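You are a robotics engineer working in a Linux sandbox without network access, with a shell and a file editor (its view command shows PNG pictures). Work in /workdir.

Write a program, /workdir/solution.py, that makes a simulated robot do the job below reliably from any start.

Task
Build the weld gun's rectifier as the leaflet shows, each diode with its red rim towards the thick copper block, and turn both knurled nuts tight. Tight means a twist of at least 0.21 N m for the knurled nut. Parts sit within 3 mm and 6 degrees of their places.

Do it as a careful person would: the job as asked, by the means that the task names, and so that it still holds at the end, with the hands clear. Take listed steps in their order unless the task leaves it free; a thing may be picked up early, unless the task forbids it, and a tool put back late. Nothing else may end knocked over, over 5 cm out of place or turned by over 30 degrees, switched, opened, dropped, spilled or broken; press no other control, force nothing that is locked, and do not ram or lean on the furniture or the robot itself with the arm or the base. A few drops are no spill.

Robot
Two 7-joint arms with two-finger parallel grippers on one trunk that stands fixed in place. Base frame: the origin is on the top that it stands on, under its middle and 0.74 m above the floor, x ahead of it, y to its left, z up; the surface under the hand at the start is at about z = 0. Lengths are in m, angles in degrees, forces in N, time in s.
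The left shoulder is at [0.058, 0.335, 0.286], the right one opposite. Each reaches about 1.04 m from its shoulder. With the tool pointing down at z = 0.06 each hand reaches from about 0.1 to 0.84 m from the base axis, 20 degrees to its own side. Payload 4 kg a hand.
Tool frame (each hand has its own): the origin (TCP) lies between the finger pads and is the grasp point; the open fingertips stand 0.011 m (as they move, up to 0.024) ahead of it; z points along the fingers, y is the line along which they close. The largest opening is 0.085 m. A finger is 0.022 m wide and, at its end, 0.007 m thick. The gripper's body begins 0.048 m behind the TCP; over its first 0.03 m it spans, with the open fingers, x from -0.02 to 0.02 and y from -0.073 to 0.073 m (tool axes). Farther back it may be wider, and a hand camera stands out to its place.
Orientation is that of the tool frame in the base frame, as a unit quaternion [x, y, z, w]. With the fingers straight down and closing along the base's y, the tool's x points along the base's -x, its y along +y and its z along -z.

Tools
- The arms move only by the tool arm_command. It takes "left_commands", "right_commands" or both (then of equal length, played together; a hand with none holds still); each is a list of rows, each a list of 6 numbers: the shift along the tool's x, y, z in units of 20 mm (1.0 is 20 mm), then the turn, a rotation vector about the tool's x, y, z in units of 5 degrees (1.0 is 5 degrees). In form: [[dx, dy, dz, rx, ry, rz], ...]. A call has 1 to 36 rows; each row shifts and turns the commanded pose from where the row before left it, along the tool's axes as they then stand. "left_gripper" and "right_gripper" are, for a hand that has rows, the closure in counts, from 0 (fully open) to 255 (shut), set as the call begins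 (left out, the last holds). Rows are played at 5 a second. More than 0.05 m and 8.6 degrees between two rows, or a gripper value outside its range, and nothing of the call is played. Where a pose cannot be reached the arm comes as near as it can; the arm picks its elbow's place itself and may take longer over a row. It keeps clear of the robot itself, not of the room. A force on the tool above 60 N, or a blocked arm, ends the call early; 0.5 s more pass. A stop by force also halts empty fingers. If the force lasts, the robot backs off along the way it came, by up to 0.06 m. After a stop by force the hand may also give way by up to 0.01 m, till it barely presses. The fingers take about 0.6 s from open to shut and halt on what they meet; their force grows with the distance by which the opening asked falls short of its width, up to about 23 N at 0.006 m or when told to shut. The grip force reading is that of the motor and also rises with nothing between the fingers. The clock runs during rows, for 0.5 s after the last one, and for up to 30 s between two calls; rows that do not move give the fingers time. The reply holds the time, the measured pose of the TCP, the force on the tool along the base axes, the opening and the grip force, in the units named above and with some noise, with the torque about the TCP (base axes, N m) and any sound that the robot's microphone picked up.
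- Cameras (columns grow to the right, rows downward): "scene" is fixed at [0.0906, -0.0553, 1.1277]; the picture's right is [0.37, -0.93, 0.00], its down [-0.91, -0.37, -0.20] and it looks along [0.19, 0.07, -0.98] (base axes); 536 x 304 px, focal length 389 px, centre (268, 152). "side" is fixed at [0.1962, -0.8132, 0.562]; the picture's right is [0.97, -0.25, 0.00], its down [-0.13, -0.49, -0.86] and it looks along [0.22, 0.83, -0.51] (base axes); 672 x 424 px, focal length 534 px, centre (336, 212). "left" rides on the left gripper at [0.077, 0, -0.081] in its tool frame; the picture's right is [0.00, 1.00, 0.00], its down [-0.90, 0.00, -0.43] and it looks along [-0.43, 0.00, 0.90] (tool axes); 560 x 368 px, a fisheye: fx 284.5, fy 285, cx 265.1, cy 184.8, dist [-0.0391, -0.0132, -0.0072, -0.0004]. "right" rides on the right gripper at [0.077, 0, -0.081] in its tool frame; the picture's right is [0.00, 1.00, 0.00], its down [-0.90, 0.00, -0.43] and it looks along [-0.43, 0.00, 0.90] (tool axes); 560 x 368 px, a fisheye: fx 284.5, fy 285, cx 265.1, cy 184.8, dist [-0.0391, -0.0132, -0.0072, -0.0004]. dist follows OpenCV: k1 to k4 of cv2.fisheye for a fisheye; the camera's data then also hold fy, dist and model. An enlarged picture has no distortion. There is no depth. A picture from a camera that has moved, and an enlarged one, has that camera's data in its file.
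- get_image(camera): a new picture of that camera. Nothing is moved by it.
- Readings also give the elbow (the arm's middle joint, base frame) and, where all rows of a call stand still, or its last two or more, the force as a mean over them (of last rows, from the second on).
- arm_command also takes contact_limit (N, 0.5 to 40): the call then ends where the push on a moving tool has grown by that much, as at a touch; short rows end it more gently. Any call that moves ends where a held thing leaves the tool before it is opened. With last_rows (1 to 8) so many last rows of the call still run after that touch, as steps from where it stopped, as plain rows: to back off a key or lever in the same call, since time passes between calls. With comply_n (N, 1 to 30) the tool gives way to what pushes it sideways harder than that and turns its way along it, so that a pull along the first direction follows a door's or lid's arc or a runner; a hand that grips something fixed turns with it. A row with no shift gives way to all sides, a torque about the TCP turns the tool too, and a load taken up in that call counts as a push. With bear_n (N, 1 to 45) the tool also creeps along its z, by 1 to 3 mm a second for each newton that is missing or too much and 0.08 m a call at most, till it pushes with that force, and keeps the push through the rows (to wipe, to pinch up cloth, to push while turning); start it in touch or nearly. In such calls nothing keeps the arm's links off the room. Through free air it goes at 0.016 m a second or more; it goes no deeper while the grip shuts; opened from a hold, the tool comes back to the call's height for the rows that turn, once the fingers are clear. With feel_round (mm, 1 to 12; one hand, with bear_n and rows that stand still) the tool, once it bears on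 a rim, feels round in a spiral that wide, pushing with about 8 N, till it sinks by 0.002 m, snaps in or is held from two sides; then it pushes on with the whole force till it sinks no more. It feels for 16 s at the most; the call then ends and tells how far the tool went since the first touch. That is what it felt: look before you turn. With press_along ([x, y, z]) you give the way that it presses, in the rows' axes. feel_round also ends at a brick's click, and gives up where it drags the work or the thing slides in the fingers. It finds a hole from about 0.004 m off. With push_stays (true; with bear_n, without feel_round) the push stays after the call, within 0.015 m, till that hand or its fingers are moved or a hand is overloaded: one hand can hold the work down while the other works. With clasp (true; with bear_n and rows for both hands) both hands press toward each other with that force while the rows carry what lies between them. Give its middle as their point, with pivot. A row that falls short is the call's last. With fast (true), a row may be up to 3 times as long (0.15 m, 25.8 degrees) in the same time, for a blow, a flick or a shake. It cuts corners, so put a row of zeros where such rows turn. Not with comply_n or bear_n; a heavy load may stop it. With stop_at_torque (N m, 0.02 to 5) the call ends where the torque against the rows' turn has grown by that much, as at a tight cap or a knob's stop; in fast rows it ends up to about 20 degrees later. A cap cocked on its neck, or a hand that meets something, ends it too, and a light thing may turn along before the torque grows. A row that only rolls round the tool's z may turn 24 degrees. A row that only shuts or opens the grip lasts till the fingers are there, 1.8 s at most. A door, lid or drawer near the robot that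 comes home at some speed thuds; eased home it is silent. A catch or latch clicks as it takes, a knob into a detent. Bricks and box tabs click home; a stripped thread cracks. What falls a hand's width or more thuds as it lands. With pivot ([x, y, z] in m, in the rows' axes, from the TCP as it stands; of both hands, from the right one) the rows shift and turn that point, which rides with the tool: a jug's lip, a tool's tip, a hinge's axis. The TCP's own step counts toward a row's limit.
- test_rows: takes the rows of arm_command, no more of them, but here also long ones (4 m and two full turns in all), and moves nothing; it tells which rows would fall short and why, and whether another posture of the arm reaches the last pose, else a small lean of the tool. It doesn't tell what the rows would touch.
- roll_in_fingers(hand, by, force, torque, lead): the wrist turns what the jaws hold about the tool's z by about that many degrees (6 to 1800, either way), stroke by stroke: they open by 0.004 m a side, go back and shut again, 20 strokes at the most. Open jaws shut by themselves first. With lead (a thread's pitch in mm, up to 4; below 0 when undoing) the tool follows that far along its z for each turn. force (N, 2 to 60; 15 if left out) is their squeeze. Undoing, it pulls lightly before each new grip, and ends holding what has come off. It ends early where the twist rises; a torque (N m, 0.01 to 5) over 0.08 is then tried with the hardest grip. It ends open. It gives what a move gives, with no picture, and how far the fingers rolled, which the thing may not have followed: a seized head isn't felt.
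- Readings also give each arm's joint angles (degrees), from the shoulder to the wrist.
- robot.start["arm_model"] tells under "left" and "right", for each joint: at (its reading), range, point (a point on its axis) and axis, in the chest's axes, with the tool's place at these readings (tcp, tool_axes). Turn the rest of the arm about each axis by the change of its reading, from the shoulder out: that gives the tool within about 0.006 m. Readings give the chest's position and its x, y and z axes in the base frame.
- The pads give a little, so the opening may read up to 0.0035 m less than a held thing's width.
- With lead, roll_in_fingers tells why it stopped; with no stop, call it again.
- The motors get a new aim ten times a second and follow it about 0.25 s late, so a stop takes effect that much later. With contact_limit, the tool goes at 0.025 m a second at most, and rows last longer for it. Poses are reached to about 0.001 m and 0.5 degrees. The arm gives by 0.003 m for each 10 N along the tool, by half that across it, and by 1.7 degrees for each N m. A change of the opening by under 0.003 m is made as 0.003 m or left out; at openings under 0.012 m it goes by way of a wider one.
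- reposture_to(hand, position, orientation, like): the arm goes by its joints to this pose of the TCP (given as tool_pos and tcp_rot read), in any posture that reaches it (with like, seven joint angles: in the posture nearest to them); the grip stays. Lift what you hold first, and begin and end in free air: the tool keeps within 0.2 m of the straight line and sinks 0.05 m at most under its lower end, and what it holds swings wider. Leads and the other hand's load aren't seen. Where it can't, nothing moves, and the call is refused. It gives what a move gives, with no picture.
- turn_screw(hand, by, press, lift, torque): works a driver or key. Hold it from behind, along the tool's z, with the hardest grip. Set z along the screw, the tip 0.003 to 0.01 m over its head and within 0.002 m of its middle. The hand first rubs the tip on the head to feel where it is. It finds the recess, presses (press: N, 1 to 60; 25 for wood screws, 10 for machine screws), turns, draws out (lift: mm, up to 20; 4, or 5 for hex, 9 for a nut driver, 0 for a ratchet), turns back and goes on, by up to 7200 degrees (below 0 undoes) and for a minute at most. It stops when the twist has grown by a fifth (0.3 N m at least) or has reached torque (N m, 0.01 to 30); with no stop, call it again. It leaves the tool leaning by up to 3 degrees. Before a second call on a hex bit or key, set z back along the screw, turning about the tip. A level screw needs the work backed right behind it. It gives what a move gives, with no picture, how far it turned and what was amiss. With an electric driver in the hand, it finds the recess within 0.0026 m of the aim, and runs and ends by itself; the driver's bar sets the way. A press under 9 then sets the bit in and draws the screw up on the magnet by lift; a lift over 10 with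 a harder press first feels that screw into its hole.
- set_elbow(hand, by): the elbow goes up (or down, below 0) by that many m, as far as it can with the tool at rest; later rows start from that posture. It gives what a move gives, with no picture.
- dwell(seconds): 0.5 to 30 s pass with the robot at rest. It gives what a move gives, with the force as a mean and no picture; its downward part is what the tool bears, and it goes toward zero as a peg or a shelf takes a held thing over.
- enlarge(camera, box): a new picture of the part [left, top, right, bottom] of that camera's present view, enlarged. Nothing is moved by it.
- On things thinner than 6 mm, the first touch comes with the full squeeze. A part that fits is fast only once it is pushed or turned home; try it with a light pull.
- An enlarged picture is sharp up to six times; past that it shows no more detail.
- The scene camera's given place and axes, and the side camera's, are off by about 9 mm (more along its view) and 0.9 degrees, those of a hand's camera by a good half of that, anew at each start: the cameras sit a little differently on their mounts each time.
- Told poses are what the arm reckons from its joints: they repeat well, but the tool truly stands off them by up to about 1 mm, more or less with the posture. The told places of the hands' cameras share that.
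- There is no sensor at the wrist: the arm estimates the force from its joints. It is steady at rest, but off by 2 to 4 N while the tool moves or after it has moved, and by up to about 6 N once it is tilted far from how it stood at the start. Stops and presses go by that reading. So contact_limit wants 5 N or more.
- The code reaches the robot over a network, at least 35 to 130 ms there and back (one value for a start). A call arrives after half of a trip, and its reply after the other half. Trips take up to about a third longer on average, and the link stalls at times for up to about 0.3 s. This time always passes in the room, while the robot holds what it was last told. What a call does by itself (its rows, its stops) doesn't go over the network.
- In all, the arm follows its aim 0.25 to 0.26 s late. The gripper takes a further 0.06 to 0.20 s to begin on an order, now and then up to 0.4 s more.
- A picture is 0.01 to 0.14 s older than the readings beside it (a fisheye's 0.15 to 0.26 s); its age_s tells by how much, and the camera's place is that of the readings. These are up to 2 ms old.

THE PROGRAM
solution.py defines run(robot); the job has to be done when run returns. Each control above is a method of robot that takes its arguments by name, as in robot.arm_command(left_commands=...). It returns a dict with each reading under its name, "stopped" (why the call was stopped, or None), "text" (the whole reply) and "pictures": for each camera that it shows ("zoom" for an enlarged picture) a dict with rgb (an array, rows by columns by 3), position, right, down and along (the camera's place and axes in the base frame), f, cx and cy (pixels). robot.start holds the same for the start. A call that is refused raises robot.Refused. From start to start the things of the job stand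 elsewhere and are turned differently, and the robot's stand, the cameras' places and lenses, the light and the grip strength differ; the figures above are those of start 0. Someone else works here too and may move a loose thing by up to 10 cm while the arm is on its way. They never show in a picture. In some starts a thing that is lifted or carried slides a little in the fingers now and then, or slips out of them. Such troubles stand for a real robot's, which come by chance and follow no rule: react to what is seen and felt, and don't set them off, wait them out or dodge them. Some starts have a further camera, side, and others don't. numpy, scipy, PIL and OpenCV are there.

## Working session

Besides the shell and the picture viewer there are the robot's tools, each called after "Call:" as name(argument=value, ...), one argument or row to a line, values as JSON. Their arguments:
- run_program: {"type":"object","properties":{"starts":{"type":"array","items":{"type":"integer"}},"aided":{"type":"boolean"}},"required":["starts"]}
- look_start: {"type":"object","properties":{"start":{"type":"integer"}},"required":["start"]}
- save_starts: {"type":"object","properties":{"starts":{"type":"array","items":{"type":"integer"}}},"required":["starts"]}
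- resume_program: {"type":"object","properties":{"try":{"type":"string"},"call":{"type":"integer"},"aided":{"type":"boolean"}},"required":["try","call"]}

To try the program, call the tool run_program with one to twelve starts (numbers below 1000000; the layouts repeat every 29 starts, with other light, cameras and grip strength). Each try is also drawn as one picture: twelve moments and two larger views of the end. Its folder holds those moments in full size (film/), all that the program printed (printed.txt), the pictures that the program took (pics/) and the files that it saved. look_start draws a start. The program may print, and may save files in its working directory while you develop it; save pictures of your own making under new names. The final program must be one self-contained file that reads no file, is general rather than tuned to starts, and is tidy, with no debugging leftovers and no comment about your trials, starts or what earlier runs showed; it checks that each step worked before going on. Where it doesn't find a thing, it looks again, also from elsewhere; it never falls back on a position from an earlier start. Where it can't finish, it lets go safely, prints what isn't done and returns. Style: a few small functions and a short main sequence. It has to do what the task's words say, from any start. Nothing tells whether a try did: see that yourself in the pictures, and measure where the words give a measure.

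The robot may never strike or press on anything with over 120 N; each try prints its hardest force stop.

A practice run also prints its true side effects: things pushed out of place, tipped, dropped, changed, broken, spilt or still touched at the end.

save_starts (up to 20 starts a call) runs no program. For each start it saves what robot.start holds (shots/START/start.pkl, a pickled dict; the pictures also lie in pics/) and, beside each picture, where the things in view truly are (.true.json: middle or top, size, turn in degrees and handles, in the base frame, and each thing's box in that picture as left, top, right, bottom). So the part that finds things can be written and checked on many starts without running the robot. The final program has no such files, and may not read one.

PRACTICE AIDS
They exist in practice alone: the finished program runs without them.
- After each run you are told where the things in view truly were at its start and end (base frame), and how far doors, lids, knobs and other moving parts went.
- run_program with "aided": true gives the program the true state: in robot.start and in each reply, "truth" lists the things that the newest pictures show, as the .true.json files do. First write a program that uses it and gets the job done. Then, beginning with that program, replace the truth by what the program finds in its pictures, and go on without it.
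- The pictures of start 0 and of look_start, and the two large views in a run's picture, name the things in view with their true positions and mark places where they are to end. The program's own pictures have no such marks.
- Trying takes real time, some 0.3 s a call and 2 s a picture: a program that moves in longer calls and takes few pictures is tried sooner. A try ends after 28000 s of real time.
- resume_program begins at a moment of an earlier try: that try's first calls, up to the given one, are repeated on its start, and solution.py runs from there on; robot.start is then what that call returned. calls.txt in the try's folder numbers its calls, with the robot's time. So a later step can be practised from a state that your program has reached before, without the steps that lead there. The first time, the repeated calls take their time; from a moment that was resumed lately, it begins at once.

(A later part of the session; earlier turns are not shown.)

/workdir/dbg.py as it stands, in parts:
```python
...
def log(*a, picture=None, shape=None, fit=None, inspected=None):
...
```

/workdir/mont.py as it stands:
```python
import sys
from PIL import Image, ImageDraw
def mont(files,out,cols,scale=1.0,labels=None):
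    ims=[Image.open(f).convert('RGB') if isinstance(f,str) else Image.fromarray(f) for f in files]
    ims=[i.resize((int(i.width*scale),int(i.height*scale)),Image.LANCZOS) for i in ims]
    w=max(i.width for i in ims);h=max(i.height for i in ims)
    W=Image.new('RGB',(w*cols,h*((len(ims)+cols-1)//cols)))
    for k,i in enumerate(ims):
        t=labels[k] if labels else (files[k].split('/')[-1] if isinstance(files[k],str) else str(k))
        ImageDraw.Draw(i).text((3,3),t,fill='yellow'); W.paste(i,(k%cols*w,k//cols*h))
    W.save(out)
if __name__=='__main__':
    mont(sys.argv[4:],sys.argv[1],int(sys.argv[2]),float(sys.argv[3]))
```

View /workdir/tmp/m.png

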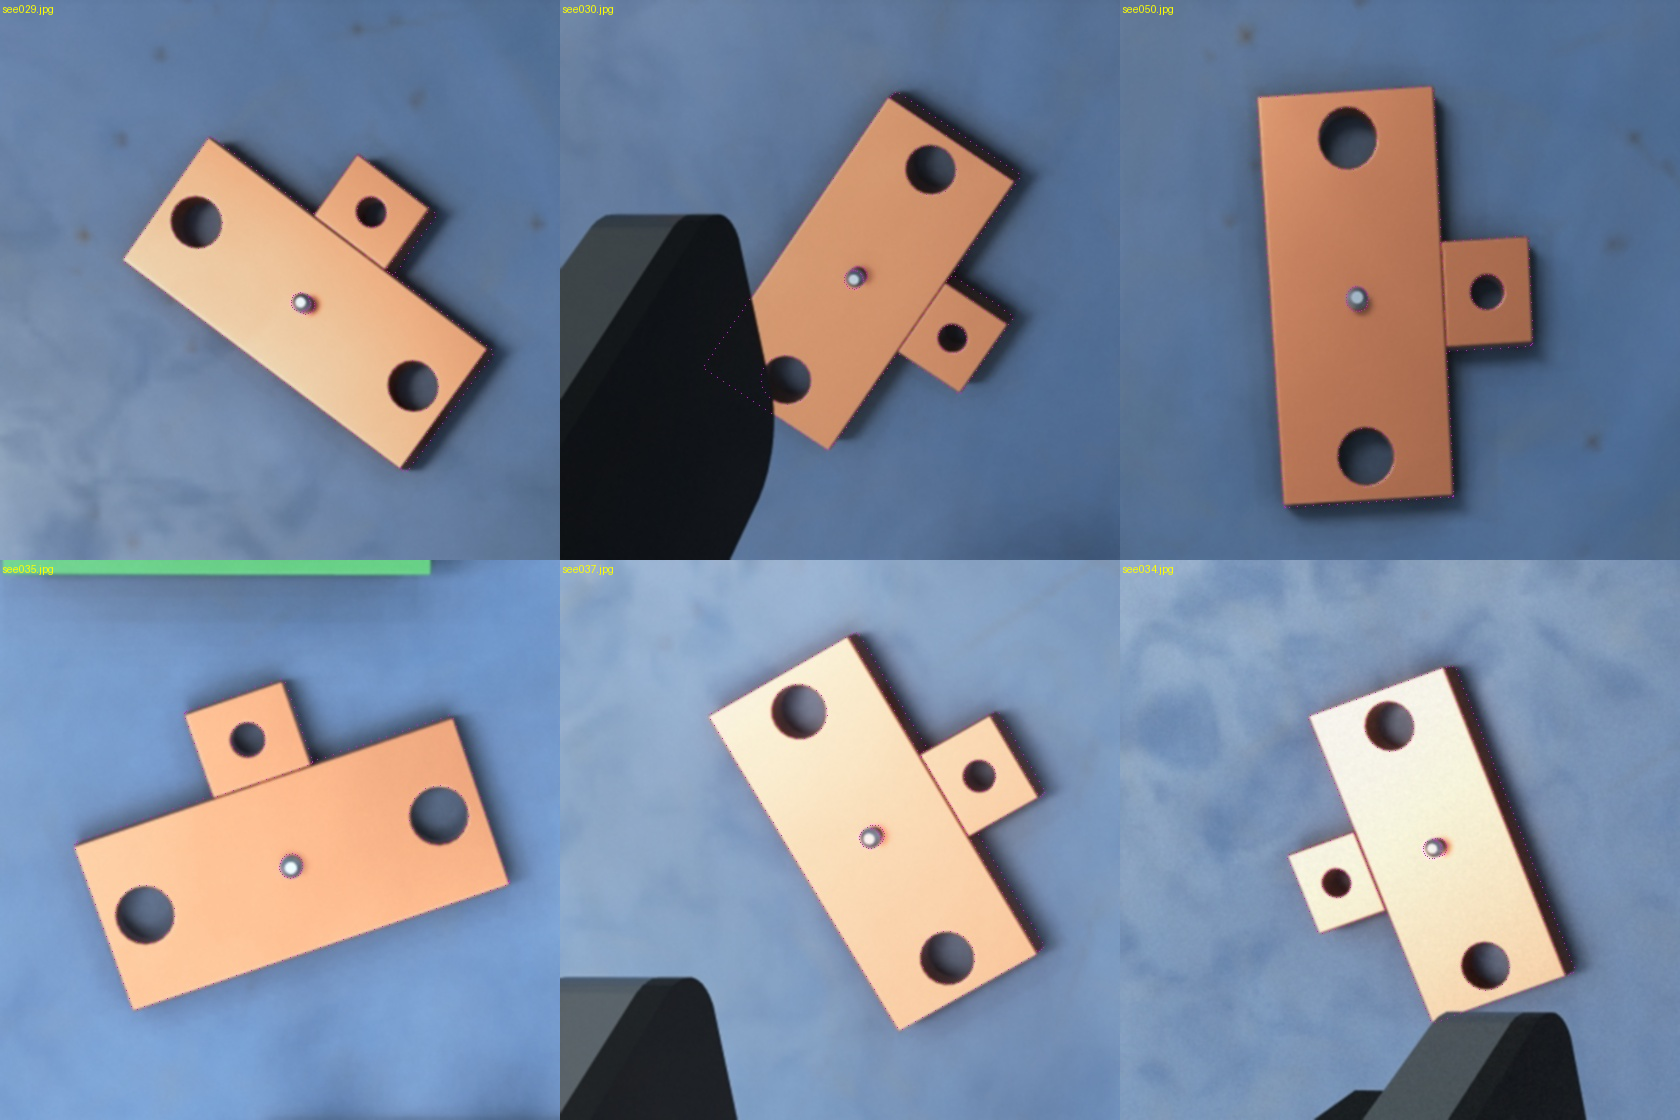

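```bash
cd /workdir && cat > lg.sh <<'E'
#!/bin/bash
# lg.sh RUN_start from to [all]
sed -n "$2,$3p" runs/$1/log.txt | { if [ -z "$4" ]; then grep -v '^[0-9]*  *go '; else cat; fi; } | sed -E 's/ d \[[^]]*\]//; s/thin copper //; s/thick copper //; s/insulating //; s/knurled //; s/  +/ /g' | cut -c1-150
E
chmod +x lg.sh; for s in 11 108 109; do echo == $s; grep -n 'INSPECT' runs/017_start$s/log.txt | awk '{for(i=1;i<=NF;i++) if($i ~ /\]$/) {if ($(i+1)>0.4) print; break}}' | cut -c1-140; done; ./lg.sh 017_start108 112 232
```

```text
== 11
210:508  INSPECT thin copper plate [508. -24.  10.] 0.491 (352.2 56.3 16.2 y168.7 t0.5) #96
910:2017  INSPECT diode [352.  48.  10.] 0.632 (355.4 55.1 17.6 y-106.9 t5.1) #524
== 108
125:235  INSPECT sleeve [168. 192.  10.] 0.706 (117.0 48.9 12.5 y100.4 t0.3) #60
140:288  INSPECT sleeve [188. 192.  10.] 0.773 (202.8 194.4 8.1 y97.7 t89.9) #64
165:388  INSPECT sleeve [412.  44.  10.] 0.843 (419.2 75.7 7.2 y165.4 t90.0) #71
177:442  INSPECT sleeve [420. 136.  10.] 0.817 (430.9 173.9 7.1 y165.3 t89.4) #75
223:619  INSPECT insulating board [436. 224.  10.] 0.753 (427.1 249.7 18.9 y-89.7 t0.2) #99
248:721  INSPECT thin copper plate [332. 232.  10.] 0.766 (325.4 231.4 0.1 y-71.3 t0.3) #111
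259:769  INSPECT thin copper plate [332. 232.  10.] 0.455 (114.1 90.6 16.5 y101.1 t0.5) #113
477:1242  INSPECT diode [116.12  99.19  50.  ] 0.779 (115.8 95.9 17.8 y-0.9 t1.8) #248
== 109
189:502  INSPECT thin copper plate [ 676. -184.   10.] 0.439 (541.2 -224.0 17.4 y119.5 t2.3) #85
200:560  INSPECT thin copper plate [ 756. -232.   10.] 0.652 (539.5 -223.9 16.5 y119.6 t0.3) #87
437:1413  INSPECT diode [ 541.96 -221.85   50.  ] 0.473 (538.3 -218.2 18.8 y29.8 t11.9) #182
175 PICK sleeve right (232.3 220.7 74.7 y75.0 t0.0) lean 0 0.009 
191 see r sleeve (234.4 220.0 6.1 y75.0 t0.0) score 0.80 #57
193 see r sleeve (234.4 220.0 6.1 y75.0 t0.0) score 0.79 #58
202 grip r sleeve 13.200 (234.6 219.9 74.5 y74.6 t0.0) [ 2.1 -1.4 1.4] 
204 see r sleeve (233.4 219.7 54.2 y75.0 t0.5) score 0.83 #59
206 TROUBLE the right hand did not get there: stopped in row 6 (right hand): the held thing left the tool; the commanded pose is now the measured one 
235 INSPECT sleeve [168. 192. 10.] 0.706 (117.0 48.9 12.5 y100.4 t0.3) #60
242 see l tie plate (113.2 91.0 0.1 y99.8 t0.0) score 0.68 #61
242 PICK sleeve left (117.0 48.9 81.2 y10.4 t0.0) lean 0 0.008 
248 see l sleeve (116.6 48.7 12.5 y10.4 t0.0) score 0.04 #62
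248 TROUBLE the sleeve is not where it was 
262 INSPECT sleeve [117.03 48.91 50. ] 0.320 (135.9 186.3 6.6 y-104.4 t24.2) #63
288 INSPECT sleeve [188. 192. 10.] 0.773 (202.8 194.4 8.1 y97.7 t89.9) #64
295 see l tie plate (114.1 90.6 0.4 y100.3 t0.0) score 0.60 #65
295 PICK sleeve right (186.9 192.2 24.9 y7.7 t0.1) lean 90 0.008 
314 see r sleeve (128.6 184.9 6.1 y7.8 t89.5) score 0.97 #66
316 see r sleeve (128.7 184.8 6.2 y7.8 t89.6) score 0.97 #67
323 grip r sleeve 12.900 (187.7 193.3 25.7 y8.1 t0.9) [ 1.8 -0.7 2.8] 
325 see r sleeve (129.0 185.6 55.8 y-171.7 t89.9) score 0.91 #68
325 ASIDE 65 (400.0 0.0 0.0 y75.0 t0.0) (413.6 48.0 47.9 y75.3 t26.0) 
336 low r (401.0 3.9 5.6 y74.5 t65.3) [-0.1 -2.6 1.5] 
339 PICK sleeve right (400.0 0.0 68.7 y45.0 t0.0) lean 0 0.012 
347 see r sleeve (400.4 -0.0 -0.0 y45.0 t0.0) score 0.03 #69
347 TROUBLE the sleeve is not where it was 
369 INSPECT sleeve [320. 12. 10.] 0.272 (371.3 72.8 64.6 y164.5 t39.1) #70
388 INSPECT sleeve [412. 44. 10.] 0.843 (419.2 75.7 7.2 y165.4 t90.0) #71
396 see r tie plate (114.8 91.2 0.0 y100.6 t0.0) score 0.76 #72
396 PICK sleeve right (402.0 9.7 25.4 y-104.6 t47.0) lean 43 0.011 
409 see r sleeve (419.3 75.2 6.7 y-104.7 t89.8) score 0.96 #73
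411 see r sleeve (421.5 74.7 7.3 y-104.7 t89.8) score 0.09 #74
411 TROUBLE the sleeve is not where it was 
442 INSPECT sleeve [420. 136. 10.] 0.817 (430.9 173.9 7.1 y165.3 t89.4) #75
452 see r tie plate (115.0 90.9 0.1 y100.5 t0.0) score 0.81 #76
452 PICK sleeve right (414.0 107.7 24.9 y-104.2 t47.6) lean 43 0.008 
467 see r sleeve (430.5 173.6 6.8 y-104.2 t89.7) score 0.92 #77
468 see r sleeve (430.7 173.0 7.1 y-104.1 t89.9) score 0.96 #78
477 grip r sleeve 13.200 (414.1 107.9 25.2 y-104.4 t47.1) [-1.6 -2.8 -0.7] 
479 see r sleeve (429.5 172.9 55.5 y-67.6 t89.8) score 0.96 #79
493 see r sleeve (122.2 49.6 125.4 y175.3 t0.0) score 1.00 #80
493 see r tie plate (114.9 91.6 0.0 y100.7 t0.0) score 0.68 #81
496 see r sleeve (122.6 51.0 116.1 y175.8 t0.0) score 0.99 #82
496 see r tie plate (115.0 91.1 1.5 y100.6 t0.0) score 0.79 #83
504 see r sleeve (122.4 50.5 105.3 y175.9 t0.5) score 0.99 #84
511 low r (123.0 49.9 14.1 y175.4 t0.2) [ 2. -0.5 1.8] 
511 see r sleeve (122.9 49.3 14.4 y175.4 t0.2) score 0.94 #85
511 seat sleeve True 1.872 (122.9 49.3 14.4 y175.4 t0.2) [ 2. -0.5 1.8] 
516 see r sleeve (122.8 49.5 13.0 y175.4 t0.4) score 0.88 #86
516 PICK sleeve right (232.0 172.5 74.7 y75.0 t0.0) lean 0 0.008 
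522 see r sleeve (234.4 172.1 6.1 y75.0 t0.0) score 0.85 #87
524 see r sleeve (234.5 171.8 6.1 y75.0 t0.0) score 0.88 #88
531 grip r sleeve 13.200 (234.8 171.8 75.3 y74.7 t0.5) [ 1.1 -0.1 1.8] 
533 see r sleeve (233.6 172.1 54.6 y75.0 t0.7) score 0.95 #89
538 see r sleeve (107.6 132.3 124.6 y85.8 t0.1) score 0.89 #90
538 see r tie plate (114.7 90.9 0.2 y100.6 t0.0) score 0.92 #91
539 see r sleeve (107.2 132.2 116.0 y85.8 t0.1) score 0.79 #92
539 see r tie plate (114.5 91.2 0.7 y100.6 t0.0) score 0.92 #93
547 see r sleeve (107.4 132.8 104.8 y85.8 t0.1) score 0.90 #94
554 low r (106.7 131.1 13.7 y85.3 t0.3) [ 0.8 -0.5 2.7] 
554 see r sleeve (106.8 131.4 13.8 y85.3 t0.6) score 0.93 #95
554 seat sleeve True 1.330 (106.8 131.4 13.8 y85.3 t0.6) [ 0.8 -0.5 2.7] 
559 see r sleeve (106.5 131.1 12.9 y85.3 t0.3) score 0.91 #96
559 PICK board right (427.1 251.0 33.3 y90.1 t0.0) lean 0 0.011 
568 see r board (429.2 250.6 14.3 y90.0 t0.0) score 0.91 #97
570 see r board (429.5 250.8 14.3 y90.0 t0.0) score 0.94 #98
578 grip r board 51.900 (429.5 251.6 33.8 y90.1 t0.5) [ 1. -0.3 2. ] 
580 TROUBLE the board did not come up 
619 INSPECT board [436. 224. 10.] 0.753 (427.1 249.7 18.9 y-89.7 t0.2) #99
629 see l tie plate (113.3 89.1 0.1 y101.1 t0.0) score 0.64 #100
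629 PICK board right (427.2 249.7 34.2 y90.3 t0.0) lean 0 0.011 
650 see r board (426.6 250.4 14.3 y90.4 t0.0) score 0.94 #101
651 see r board (426.8 250.7 14.5 y90.4 t0.0) score 0.97 #102
661 grip r board 51.900 (426.3 250.6 34.5 y90.5 t0.1) [ 1.3 -1.6 2. ] 
663 see r board (425.9 250.2 34.4 y90.5 t0.3) score 0.93 #103
```

```bash
cd /workdir && python3 mont.py tmp/m.png 2 0.7 runs/017_start108/see060.jpg runs/017_start108/see064.jpg runs/017_start108/see073.jpg runs/017_start108/see074.jpg runs/017_start108/see113.jpg runs/017_start109/see087.jpg; ./lg.sh 017_start102 135 200 | grep -v 'see . tie'; echo; ./lg.sh 017_start102 368 404 all
```

```text
205 see l plate (1149.6 224.4 -0.0 y124.7 t0.0) score 0.00 #73
205 PICK sleeve left (233.2 121.7 74.7 y-45.0 t0.0) lean 0 0.012 
214 see l sleeve (234.4 121.1 6.0 y-45.0 t0.0) score 0.89 #74
216 see l sleeve (234.5 121.0 6.0 y-45.0 t0.0) score 0.92 #75
225 grip l sleeve 14.100 (234.7 120.7 74.7 y-44.9 t0.1) [-0.4 0.1 1.4] 
227 see l sleeve (233.3 121.8 53.5 y-44.9 t0.3) score 0.83 #76
236 see l sleeve (357.0 -64.3 124.2 y-59.7 t0.2) score 0.88 #77
240 see l sleeve (357.6 -62.8 115.2 y-59.2 t0.3) score 0.92 #79
243 see l sleeve (357.6 -62.9 106.1 y-59.2 t0.3) score 0.81 #81
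251 low l (358.5 -63.1 12.6 y-59.2 t0.3) [-0.7 0.2 6. ] 
251 see l sleeve (358.6 -63.6 12.5 y-59.2 t3.7) score 0.76 #82
251 seat sleeve False 0.021 (358.6 -63.6 12.5 y-59.2 t3.7) [-0.7 0.2 6. ] 
256 TROUBLE the sleeve is not in the fingers 
275 INSPECT sleeve [358.87 -62.82 50. ] 0.837 (378.9 -76.3 87.7 y-120.1 t0.1) #83
286 PICK sleeve right (233.2 169.8 74.7 y75.0 t0.0) lean 0 0.008 
301 see r sleeve (233.8 169.4 6.0 y75.0 t0.0) score 0.89 #86
303 see r sleeve (233.9 169.6 6.0 y75.0 t0.0) score 0.92 #87
312 grip r sleeve 13.100 (233.9 168.9 74.9 y74.7 t0.1) [ 1.2 -1.1 -1. ] 
315 see r sleeve (233.3 169.1 54.1 y75.0 t0.5) score 0.82 #88
320 see r sleeve (295.9 -58.2 124.9 y47.4 t0.1) score 0.79 #89
328 see r sleeve (296.4 -58.4 115.5 y47.4 t0.1) score 0.80 #91
336 see r sleeve (295.9 -58.1 104.9 y47.3 t0.4) score 0.77 #93
344 low r (296.2 -57.3 13.0 y47.4 t0.2) [1.6 0.1 2.1] 
344 see r sleeve (296.7 -57.5 13.1 y47.4 t0.1) score 0.84 #94
344 seat sleeve True 0.628 (296.7 -57.5 13.1 y47.4 t0.1) [1.6 0.1 2.1] 
348 see r sleeve (296.8 -57.2 12.7 y47.4 t0.2) score 0.86 #95
348 PICK board right (428.4 200.8 33.3 y89.9 t0.0) lean 0 0.011 
357 see r board (428.9 200.5 13.8 y90.3 t0.0) score 0.82 #96
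359 see r board (428.9 199.9 13.6 y90.2 t0.0) score 0.93 #97
366 grip r board 52.100 (429.4 199.9 34.3 y90.4 t0.5) [0.4 0.5 1.6] 
368 see r board (428.9 199.3 33.0 y90.4 t0.2) score 0.98 #98
374 see r board (336.1 -67.4 123.7 y-13.0 t0.5) score 0.93 #99
380 see r board (337.8 -67.0 93.2 y-12.5 t0.3) score 0.99 #101
388 see r board (337.5 -66.6 81.6 y-12.9 t0.4) score 0.95 #103
395 low r (337.4 -67.7 13.3 y-12.7 t0.2) [ 0.7 -2.1 0.2] 
395 see r board (337.4 -67.4 12.9 y-12.6 t0.2) score 0.96 #104
395 seat board True 0.416 (337.4 -67.4 12.9 y-12.6 t0.2) [ 0.7 -2.1 0.2] 
400 see r board (337.4 -67.1 12.0 y-12.6 t0.5) score 0.98 #105
416 INSPECT plate [358.87 -62.82 50. ] 0.278 (337.2 -67.2 13.3 y166.5 t4.7) #106

1209 INSPECT plate [320. 56. 10.] 0.745 (319.8 51.4 -0.7 y4.5 t0.6) #142
1218 go r (302.5 -29.8 240.0 y133.5 t0.0) elbow 0.05 [ 31 17 -26 102 8 63 74] 
1218 see r tie plate (337.6 -66.5 0.1 y167.2 t0.0) score 0.79 #143
1218 PICK plate right (318.8 63.4 17.6 y-175.5 t0.0) lean 0 0.006 
1226 go r (318.8 63.4 97.6 y-175.5 t0.0) elbow 0.02 [ 53 36 -5 98 4 46 124] 
1226 see r plate (320.1 51.1 -0.3 y4.2 t0.0) score 0.86 #144
1228 see r plate (320.6 51.3 -0.5 y4.4 t0.0) score 0.87 #145
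1235 grip r plate 72.000 (320.5 64.0 18.2 y-175.8 t0.3) [ 1.7 -1. 3.6] 
1236 see r plate (320.0 51.4 28.1 y4.4 t0.0) score 0.85 #146
1247 TROUBLE the right hand did not get there: stopped in row 5 (right hand): the held thing left the tool; the commanded pose is now the measured one
1257 go r (302.8 -28.5 220.0 y133.6 t0.0) elbow 0.03 [ 69 16 23 106 -7 59 90] 
1262 go r (374.9 -30.3 220.0 y43.6 t0.0) elbow 0.07 [ 69 24 37 97 -16 65 16] 
1270 go r (323.5 -114.4 220.0 y-106.4 t0.0) elbow 0.07 [ 85 14 56 114 -14 59 -129] 
1270 INSPECT plate [337.96 -65.45 50. ] 0.289 (337.6 -67.4 18.2 y165.9 t2.1) #147
1278 go r (374.9 -30.3 290.0 y43.6 t0.0) elbow 0.03 [60 19 22 88 -7 75 7] 
1282 go r (304.8 44.6 180.0 y140.3 t0.0) elbow 0.01 [55 26 -2 97 1 56 83] 
1286 go r (376.6 51.2 180.0 y50.3 t0.0) elbow 0.05 [ 64 33 22 88 -13 62 12] 
1294 go r (335.4 -38.3 180.0 y-99.7 t0.0) elbow 0.05 [ 67 22 27 107 -12 54 -134] 
1294 INSPECT plate [344. 12. 10.] 0.795 (341.7 9.9 11.7 y164.7 t5.7) #148
1305 go r (302.4 -29.5 240.0 y133.5 t0.0) elbow 0.04 [ 34 16 -22 102 7 64 75] 
1305 see r tie plate (339.5 -70.2 -0.0 y166.4 t0.0) score 0.60 #149
1305 PICK plate right (341.6 23.6 24.2 y170.7 t47.2) lean 133 0.007 
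1312 go r (286.6 44.3 78.5 y170.7 t47.2) elbow 0.07 [ 78 49 -16 104 62 69 31] 
1312 see r plate (343.5 8.4 11.7 y164.7 t5.1) score 0.96 #150
1314 see r plate (343.5 8.5 12.0 y164.7 t5.0) score 0.94 #151
1324 grip r plate 72.000 (343.6 22.0 23.7 y170.3 t47.0) [-0.2 -1.4 0.9] 
1326 see r plate (342.9 7.6 41.9 y164.5 t4.9) score 0.92 #152
1326 ASIDE 65 (360.0 40.0 0.0 y135.0 t0.0) (364.3 18.7 46.4 y-44.3 t68.0) 
1338 go r (364.3 18.7 76.4 y-44.3 t68.0) elbow 0.12 [ 97 70 32 81 26 75 -135] 
1343 low r (381.8 18.5 48.1 y135.0 t64.5) [-1.7 -1.1 4.4] 
1347 INSPECT plate [337.96 -65.45 50. ] 0 None #153
1347 PICK plate left (351.5 31.5 17.6 y-45.0 t0.0) lean 0 0.012 
1365 TROUBLE the right hand has no free way 
1368 INSPECT plate [337.96 -65.45 50. ] 0 None #154
1368 TROUBLE the tie plate is not where it was 
1393 INSPECT plate [337.96 -65.45 50. ] 0 None #155
1393 TROUBLE the tie plate is not where it was 
```

View /workdir/tmp/m.png

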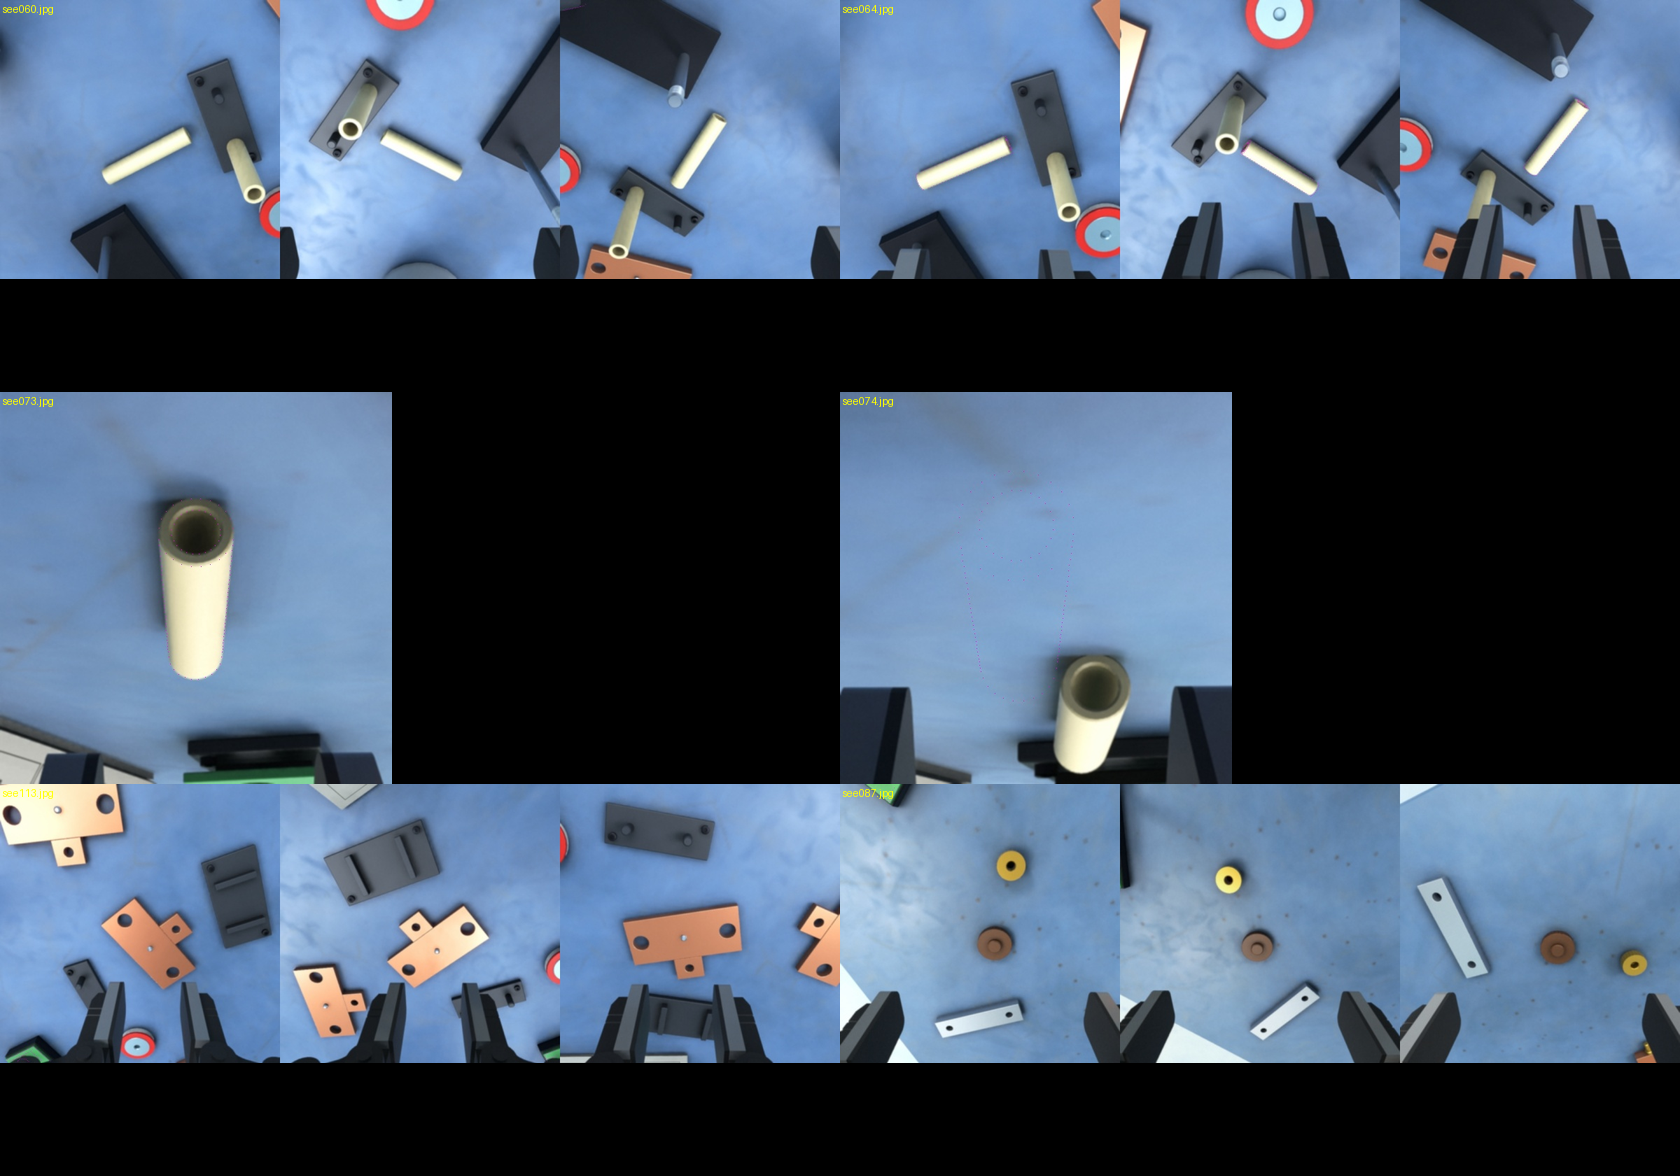

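```bash
cd /workdir && head -c 600 runs/017_start102/calls.txt; echo; grep -nE ' (24[89]|25[0-9])\.[0-9]+ ?s|t ?= ?25[0-9]' runs/017_start102/calls.txt | head -5; tail -n 12 runs/017_start102/calls.txt | cut -c1-200; ./lg.sh 017_start106 425 572 | grep -v 'see . tie' | cut -c1-130
```

```text
1 1.6 s arm_command
2 3.2 s arm_command
3 10.1 s arm_command
4 16.8 s arm_command
5 16.9 s get_image
6 19.8 s arm_command
7 19.9 s get_image
8 23.2 s arm_command
9 27.1 s arm_command
10 27.3 s get_image
11 30.2 s arm_command
12 30.3 s get_image
13 34.5 s arm_command
14 34.7 s get_image
15 35.0 s enlarge
16 36.0 s enlarge
17 36.9 s enlarge
18 37.3 s enlarge
19 37.8 s enlarge
20 38.0 s enlarge
21 38.4 s enlarge
22 39.1 s enlarge
23 39.4 s enlarge
24 39.8 s enlarge
25 40.0 s enlarge
26 40.4 s enlarge
27 43.9 s arm_command
28 44.0 s enlarge
29 49.2 s arm_command
30 49.4 s enlarge
31 51.7 s arm_com
158:158 248.9 s arm_command
159:159 251.4 s arm_command
160:160 251.5 s enlarge
161:161 256.1 s arm_command
162:162 257.7 s arm_command
608 1817.0 s arm_command
609 1817.8 s arm_command
610 1841.8 s arm_command
611 1842.6 s arm_command
612 1866.9 s arm_command
613 1867.7 s arm_command
614 1892.5 s arm_command
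615 1893.3 s arm_command
616 1917.3 s arm_command
617 1918.1 s arm_command
618 1942.0 s arm_command
619 1942.8 s arm_command
1500 see l plate (317.8 -13.1 16.6 y165.4 t0.4) score 0.71 #145
1500 PICK diode right (245.4 315.2 22.9 y75.0 t0.0) lean 0 0.012 
1524 see r diode (246.2 313.9 -0.1 y75.0 t0.0) score 0.70 #146
1526 see r diode (248.4 313.9 -0.0 y75.0 t0.0) score 0.00 #147
1526 TROUBLE the diode is not where it was 
1563 INSPECT diode [308. 364. 10.] 0.836 (308.6 365.3 0.6 y121.9 t1.6) #148
1571 PICK diode left (310.6 365.4 24.5 y1.9 t10.0) lean -10 0.012 
1578 see l diode (308.8 364.7 -0.0 y1.9 t0.0) score 0.88 #150
1580 see l diode (308.6 364.6 0.0 y1.9 t0.0) score 0.91 #151
1587 grip l diode 47.600 (311.3 364.9 24.5 y2.1 t9.6) [-1.1 -0.2 -0.7] 
1588 see l diode (307.8 365.1 29.7 y1.9 t0.4) score 0.86 #152
1595 see l diode (319.3 -14.0 123.8 y-14.3 t0.3) score 0.87 #153
1595 see l plate (317.8 -13.6 16.0 y165.3 t0.0) score 0.79 #155
1605 see l diode (317.4 -14.4 33.9 y-14.9 t0.4) score 0.90 #156
1613 see l diode (318.0 -13.7 24.8 y-14.9 t0.4) score 0.84 #158
1615 low l (318.0 -13.7 24.8 y-14.9 t0.4) [-1.1 0. 0.9] 
1615 see l diode (318.2 -13.8 24.8 y-14.9 t0.6) score 0.86 #159
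1615 seat diode True 0.279 (318.2 -13.8 24.8 y-14.9 t0.6) [-1.1 0. 0.9] 
1620 see l diode (318.4 -13.4 24.6 y-14.9 t0.6) score 1.00 #160
1620 PICK block right (313.8 -164.9 17.6 y-27.1 t0.0) lean 0 0.011 
1633 see r block (320.6 -156.0 -0.0 y153.2 t0.0) score 0.59 #161
1635 see r block (321.1 -156.2 -0.0 y152.8 t0.0) score 0.55 #162
1644 grip r block 72.000 (315.2 -167.0 17.7 y-27.2 t0.6) [-0.5 3.3 1.3] 
1646 see r block (321.1 -155.7 30.7 y152.6 t0.8) score 0.77 #163
1656 see r block (320.4 -12.6 120.7 y-15.1 t0.7) score 0.80 #164
1662 see r block (318.0 -13.7 92.1 y-15.1 t0.2) score 0.81 #166
1669 see r block (318.9 -13.9 88.7 y-15.1 t0.4) score 0.81 #168
1669 seat block True 50.166 (318.9 -13.9 88.7 y-15.1 t0.4) [-2. 0.9 -5. ] 
1670 see r block (318.9 -13.6 93.1 y-15.1 t0.1) score 0.81 #169
1677 see r block (318.9 -13.5 88.6 y-15.2 t0.1) score 0.81 #171
1677 seat block True 50.052 (318.9 -13.5 88.6 y-15.2 t0.1) [-1.1 2.4 -5.2] 
1678 see r block (318.8 -13.9 93.1 y-15.2 t0.1) score 0.80 #172
1684 see r block (319.8 -14.1 88.8 y-15.3 t0.5) score 0.79 #174
1684 seat block True 50.296 (319.8 -14.1 88.8 y-15.3 t0.5) [-2.9 4. -3.7] 
1686 see r block (319.4 -14.1 93.1 y-15.2 t0.5) score 0.80 #175
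1692 see r block (317.0 -13.7 86.5 y-15.3 t1.7) score 0.81 #177
1692 seat block True 47.990 (317.0 -13.7 86.5 y-15.3 t1.7) [-1.9 3.8 -5.5] 
1694 see r block (317.2 -13.8 93.7 y-15.3 t1.7) score 0.79 #178
1698 see r block (319.3 -12.9 88.4 y-15.2 t0.6) score 0.80 #180
1698 seat block True 49.859 (319.3 -12.9 88.4 y-15.2 t0.6) [-1.2 3.9 -5.8] 
1699 see r block (319.1 -12.9 93.1 y-15.2 t0.2) score 0.80 #181
1707 see r block (319.4 -15.1 88.5 y-15.2 t0.4) score 0.81 #183
1707 seat block True 50.021 (319.4 -15.1 88.5 y-15.2 t0.4) [-3.7 1.7 -3.8] 
1708 see r block (318.4 -14.4 93.2 y-15.1 t0.2) score 0.80 #184
1714 see r block (320.6 -13.2 88.9 y-14.7 t0.1) score 0.80 #186
1714 seat block True 50.412 (320.6 -13.2 88.9 y-14.7 t0.1) [-2.4 5.1 -3.7] 
1715 see r block (320.7 -13.4 93.1 y-14.8 t0.2) score 0.80 #187
1722 see r block (319.3 -14.5 88.6 y-15.3 t0.3) score 0.80 #189
1722 seat block True 50.128 (319.3 -14.5 88.6 y-15.3 t0.3) [-1.7 3.9 -5.3] 
1724 see r block (318.8 -14.7 93.1 y-15.3 t0.3) score 0.81 #190
1732 see r block (320.2 -15.7 88.2 y-15.2 t0.5) score 0.81 #192
1732 seat block True 49.750 (320.2 -15.7 88.2 y-15.2 t0.5) [-1.7 3.5 -5.9] 
1733 see r block (320.4 -15.0 93.3 y-15.2 t0.1) score 0.81 #193
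1740 see r block (319.3 -12.8 88.7 y-15.1 t0.0) score 0.80 #195
1740 seat block True 50.164 (319.3 -12.8 88.7 y-15.1 t0.0) [-0.8 3.8 -2.9] 
1742 TROUBLE the block does not go down to its place 
1743 ASIDE 0 (440.0 0.0 0.0 y-90.0 t0.0) (451.0 0.3 20.9 y90.3 t0.3) 
1754 low r (440.4 0.8 0.9 y-90.0 t0.2) [-2.8 2.9 -4.5] 
1764 see r diode (320.2 -14.3 24.3 y-15.1 t1.0) score 0.74 #197
1764 PICK block right (452.0 -0.0 17.6 y90.0 t0.0) lean 0 0.008 
1771 see r block (440.3 1.8 0.0 y-90.2 t0.0) score 0.64 #198
1773 see r block (440.5 2.0 0.3 y-90.2 t0.0) score 0.60 #199
1781 grip r block 72.000 (452.3 2.2 18.1 y89.5 t0.1) [0. 2.2 1.2] 
1782 see r block (440.7 1.7 30.3 y-90.4 t0.7) score 0.81 #200
1789 see r block (320.2 -14.0 124.7 y-15.0 t0.4) score 0.77 #201
1794 see r block (317.6 -13.9 92.4 y-15.0 t0.2) score 0.80 #203
1803 see r block (317.0 -13.5 81.9 y-15.0 t0.3) score 0.78 #205
1809 low r (317.1 -13.7 39.4 y-15.0 t0.2) [ 0.4 3.4 -4.9] 
1809 see r block (317.2 -13.5 39.7 y-15.1 t0.3) score 0.77 #206
1809 seat block True 1.194 (317.2 -13.5 39.7 y-15.1 t0.3) [ 0.4 3.4 -4.9] 
1814 see r block (317.6 -13.3 39.1 y-15.1 t0.9) score 0.68 #207
1814 PICK diode right (111.5 -16.4 24.3 y-30.0 t47.0) lean -47 0.011 
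1826 see r diode (106.9 -15.1 -0.1 y-30.0 t0.0) score 0.62 #208
1828 see r diode (107.4 -15.3 -0.0 y-30.0 t0.0) score 0.67 #209
1835 grip r diode 47.600 (112.8 -18.8 24.4 y-29.9 t47.1) [-1.5 4.7 1.5] 
1836 see r diode (105.6 -13.9 29.6 y-29.9 t0.3) score 0.86 #210
1836 ASIDE 65 (360.0 80.0 0.0 y-60.0 t0.0) (359.7 79.2 25.3 y-60.0 t67.8) 
1849 low r (373.1 58.5 26.3 y120.8 t64.6) [-2.7 2.9 5.5] 
1854 PICK turned diode left (360.0 80.0 27.3 y45.0 t0.0) lean 0 0.010 
1864 TROUBLE the right hand did not get there: None 
1870 PICK turned diode left (360.0 80.0 27.3 y45.0 t0.0) lean 0 0.010 
1885 see l turned diode (362.6 82.5 -0.0 y45.0 t0.0) score 0.77 #212
1887 see l turned diode (362.3 82.4 0.0 y45.0 t0.0) score 0.78 #213
1894 grip l turned diode 44.500 (362.3 81.8 27.8 y45.4 t0.3) [-1.1 1.6 1.4] 
1896 see l turned diode (362.8 82.4 29.6 y45.0 t3.1) score 0.83 #214
1902 see l turned diode (317.4 -13.2 125.1 y-29.8 t0.7) score 0.88 #215
1902 see l block (318.6 -13.6 38.8 y-15.0 t0.0) score 0.00 #217
1910 see l turned diode (319.8 -14.5 59.2 y-29.8 t0.4) score 0.86 #218
1915 see l turned diode (319.2 -14.3 51.2 y-29.3 t2.8) score 0.82 #220
1915 seat turned diode True 0.692 (319.2 -14.3 51.2 y-29.3 t2.8) [-0.4 1. 2.1] 
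1920 see l turned diode (319.2 -13.9 50.9 y-29.3 t0.1) score 0.79 #221
1939 INSPECT plate [412. 380. 10.] 0.233 (402.8 403.4 28.1 y23.4 t75.0) #222
1959 INSPECT plate [-72. 196. 10.] 0.072 (-88.4 196.3 179.5 y-130.5 t84.7) #223
1959 INSPECT plate [-68. 252. 10.] 0 None #224
1959 TROUBLE the plate was not found 
1959 TROUBLE the tie plate is not where it was 
1959 TROUBLE the tie plate is not where it was 
1959 TROUBLE the tie plate is not where it was 
```

```bash
cd /workdir && grep -E 'see . (tie|sleeve)|low|mount' runs/017_start106/log.txt | sed -E 's/ d \[[^]]*\]//; s/thin copper //; s/thick copper //; s/insulating //; s/knurled //; s/  +/ /g' | awk '/mount/{m[n++]=$0; if(n%8==0)print; next} 1' | tail -n +6 | cut -c1-100; python3 mont.py tmp/m.png 3 1 runs/017_start106/see165.jpg runs/017_start106/see167.jpg runs/017_start106/see168.jpg
```

```text
113 see l sleeve (235.0 170.9 6.0 y0.0 t0.0) score 0.88 #42
171 see l sleeve (235.6 121.6 6.0 y-45.0 t0.0) score 0.88 #52
173 see l sleeve (235.6 121.5 6.0 y-45.0 t0.0) score 0.85 #53
182 see l sleeve (235.1 123.0 53.6 y-45.0 t0.2) score 0.95 #54
188 see l sleeve (357.4 -22.7 125.1 y-45.0 t0.2) score 0.93 #55
188 see l tie plate (317.8 -12.3 0.1 y164.5 t0.0) score 0.70 #56
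191 see l sleeve (358.3 -23.1 116.1 y-46.0 t0.2) score 0.91 #57
191 see l tie plate (317.6 -12.2 0.4 y164.5 t0.0) score 0.71 #58
196 see l sleeve (358.4 -23.9 104.7 y-45.5 t0.3) score 0.89 #59
204 low l (358.5 -23.5 12.3 y-45.5 t0.3) [-2. 1.3 6.9] 
204 see l sleeve (358.3 -23.4 12.5 y-45.5 t0.3) score 0.91 #60
209 see l sleeve (358.9 -23.6 13.1 y-45.5 t0.6) score 0.82 #61
225 see r sleeve (235.9 169.9 6.0 y75.0 t0.0) score 0.84 #62
227 see r sleeve (235.9 170.7 6.0 y75.0 t0.0) score 0.85 #63
236 see r sleeve (236.1 169.7 54.9 y75.0 t1.0) score 0.95 #64
243 see r sleeve (277.9 -1.6 124.3 y59.7 t0.3) score 0.96 #65
243 see r tie plate (318.1 -12.9 0.4 y164.3 t0.0) score 0.76 #66
247 see r sleeve (277.8 -1.8 115.5 y59.2 t0.3) score 0.95 #67
247 see r tie plate (318.2 -12.7 0.7 y164.3 t0.0) score 0.78 #68
250 see r sleeve (278.0 -1.3 105.0 y59.6 t0.2) score 0.85 #69
258 low r (277.6 -2.1 13.7 y59.4 t0.1) [-0.2 2.4 2.4] 
258 see r sleeve (277.4 -2.2 13.6 y59.4 t0.4) score 0.96 #70
263 see r sleeve (277.0 -2.2 13.3 y59.4 t0.7) score 0.88 #71
290 see r tie plate (317.1 -14.0 -0.0 y164.9 t0.0) score 0.73 #76
295 see r tie plate (317.4 -13.7 0.1 y164.9 t0.0) score 0.54 #78
304 see r tie plate (317.3 -13.9 0.0 y164.9 t0.0) score 0.54 #81
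311 see r tie plate (317.1 -13.9 0.1 y164.9 t0.0) score 0.53 #84
324 low r (317.8 -14.1 14.4 y-14.9 t0.3) [-1.1 1.8 0.9] 
605 see l tie plate (317.1 -12.8 -0.1 y165.5 t0.0) score 0.68 #99
967 see r tie plate (317.4 -14.4 0.1 y164.8 t0.0) score 0.66 #113
1288 see r tie plate (316.9 -14.3 0.2 y164.9 t0.0) score 0.66 #125
1325 see r tie plate (317.2 -14.3 0.1 y164.9 t0.0) score 0.58 #127
1386 see r tie plate (317.1 -14.3 0.1 y164.9 t0.0) score 0.57 #131
1450 see l tie plate (316.6 -13.2 -0.0 y165.2 t0.0) score 0.70 #135
1475 see l tie plate (317.1 -13.4 0.0 y164.9 t0.0) score 0.58 #140
1480 see l tie plate (317.6 -12.9 0.5 y165.2 t0.0) score 0.70 #142
1495 low l (317.9 -12.8 17.1 y165.3 t0.4) [-1.4 -0.5 -2.4] 
1571 see l tie plate (317.3 -13.2 0.1 y165.2 t0.0) score 0.73 #149
1595 see l tie plate (317.6 -13.6 -0.1 y165.1 t0.0) score 0.79 #154
1605 see l tie plate (317.9 -13.7 0.8 y165.1 t0.0) score 0.75 #157
1615 low l (318.0 -13.7 24.8 y-14.9 t0.4) [-1.1 0. 0.9] 
1656 see r tie plate (318.9 -13.9 0.1 y165.0 t0.0) score 0.67 #165
1662 see r tie plate (319.2 -13.9 -0.0 y164.8 t0.0) score 0.48 #167
1670 see r tie plate (318.9 -13.8 -0.1 y164.8 t0.0) score 0.49 #170
1678 see r tie plate (318.9 -13.9 -0.2 y164.8 t0.0) score 0.46 #173
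1686 see r tie plate (318.7 -14.1 -0.2 y164.8 t0.0) score 0.47 #176
1694 see r tie plate (319.0 -13.8 -0.3 y164.8 t0.0) score 0.47 #179
1699 see r tie plate (319.0 -14.1 0.3 y165.0 t0.0) score 0.48 #182
1708 see r tie plate (319.3 -14.1 0.6 y165.0 t0.0) score 0.46 #185
1715 see r tie plate (319.7 -14.3 -0.2 y164.9 t0.0) score 0.47 #188
1724 see r tie plate (319.4 -14.2 0.2 y164.9 t0.0) score 0.47 #191
1733 see r tie plate (319.8 -14.2 -0.4 y164.8 t0.0) score 0.47 #194
1754 low r (440.4 0.8 0.9 y-90.0 t0.2) [-2.8 2.9 -4.5] 
1764 see r tie plate (319.1 -14.2 -0.1 y164.9 t0.0) score 0.60 #196
1789 see r tie plate (317.9 -13.9 0.1 y164.9 t0.0) score 0.74 #202
1794 see r tie plate (317.5 -13.7 0.8 y165.0 t0.0) score 0.55 #204
1809 low r (317.1 -13.7 39.4 y-15.0 t0.2) [ 0.4 3.4 -4.9] 
1849 low r (373.1 58.5 26.3 y120.8 t64.6) [-2.7 2.9 5.5] 
1870 see r tie plate (318.2 -14.4 0.1 y164.9 t0.0) score 0.64 #211
1902 see l tie plate (318.2 -13.8 0.2 y165.2 t0.0) score 0.71 #216
1910 see l tie plate (318.3 -13.8 0.3 y165.3 t0.0) score 0.66 #219
```

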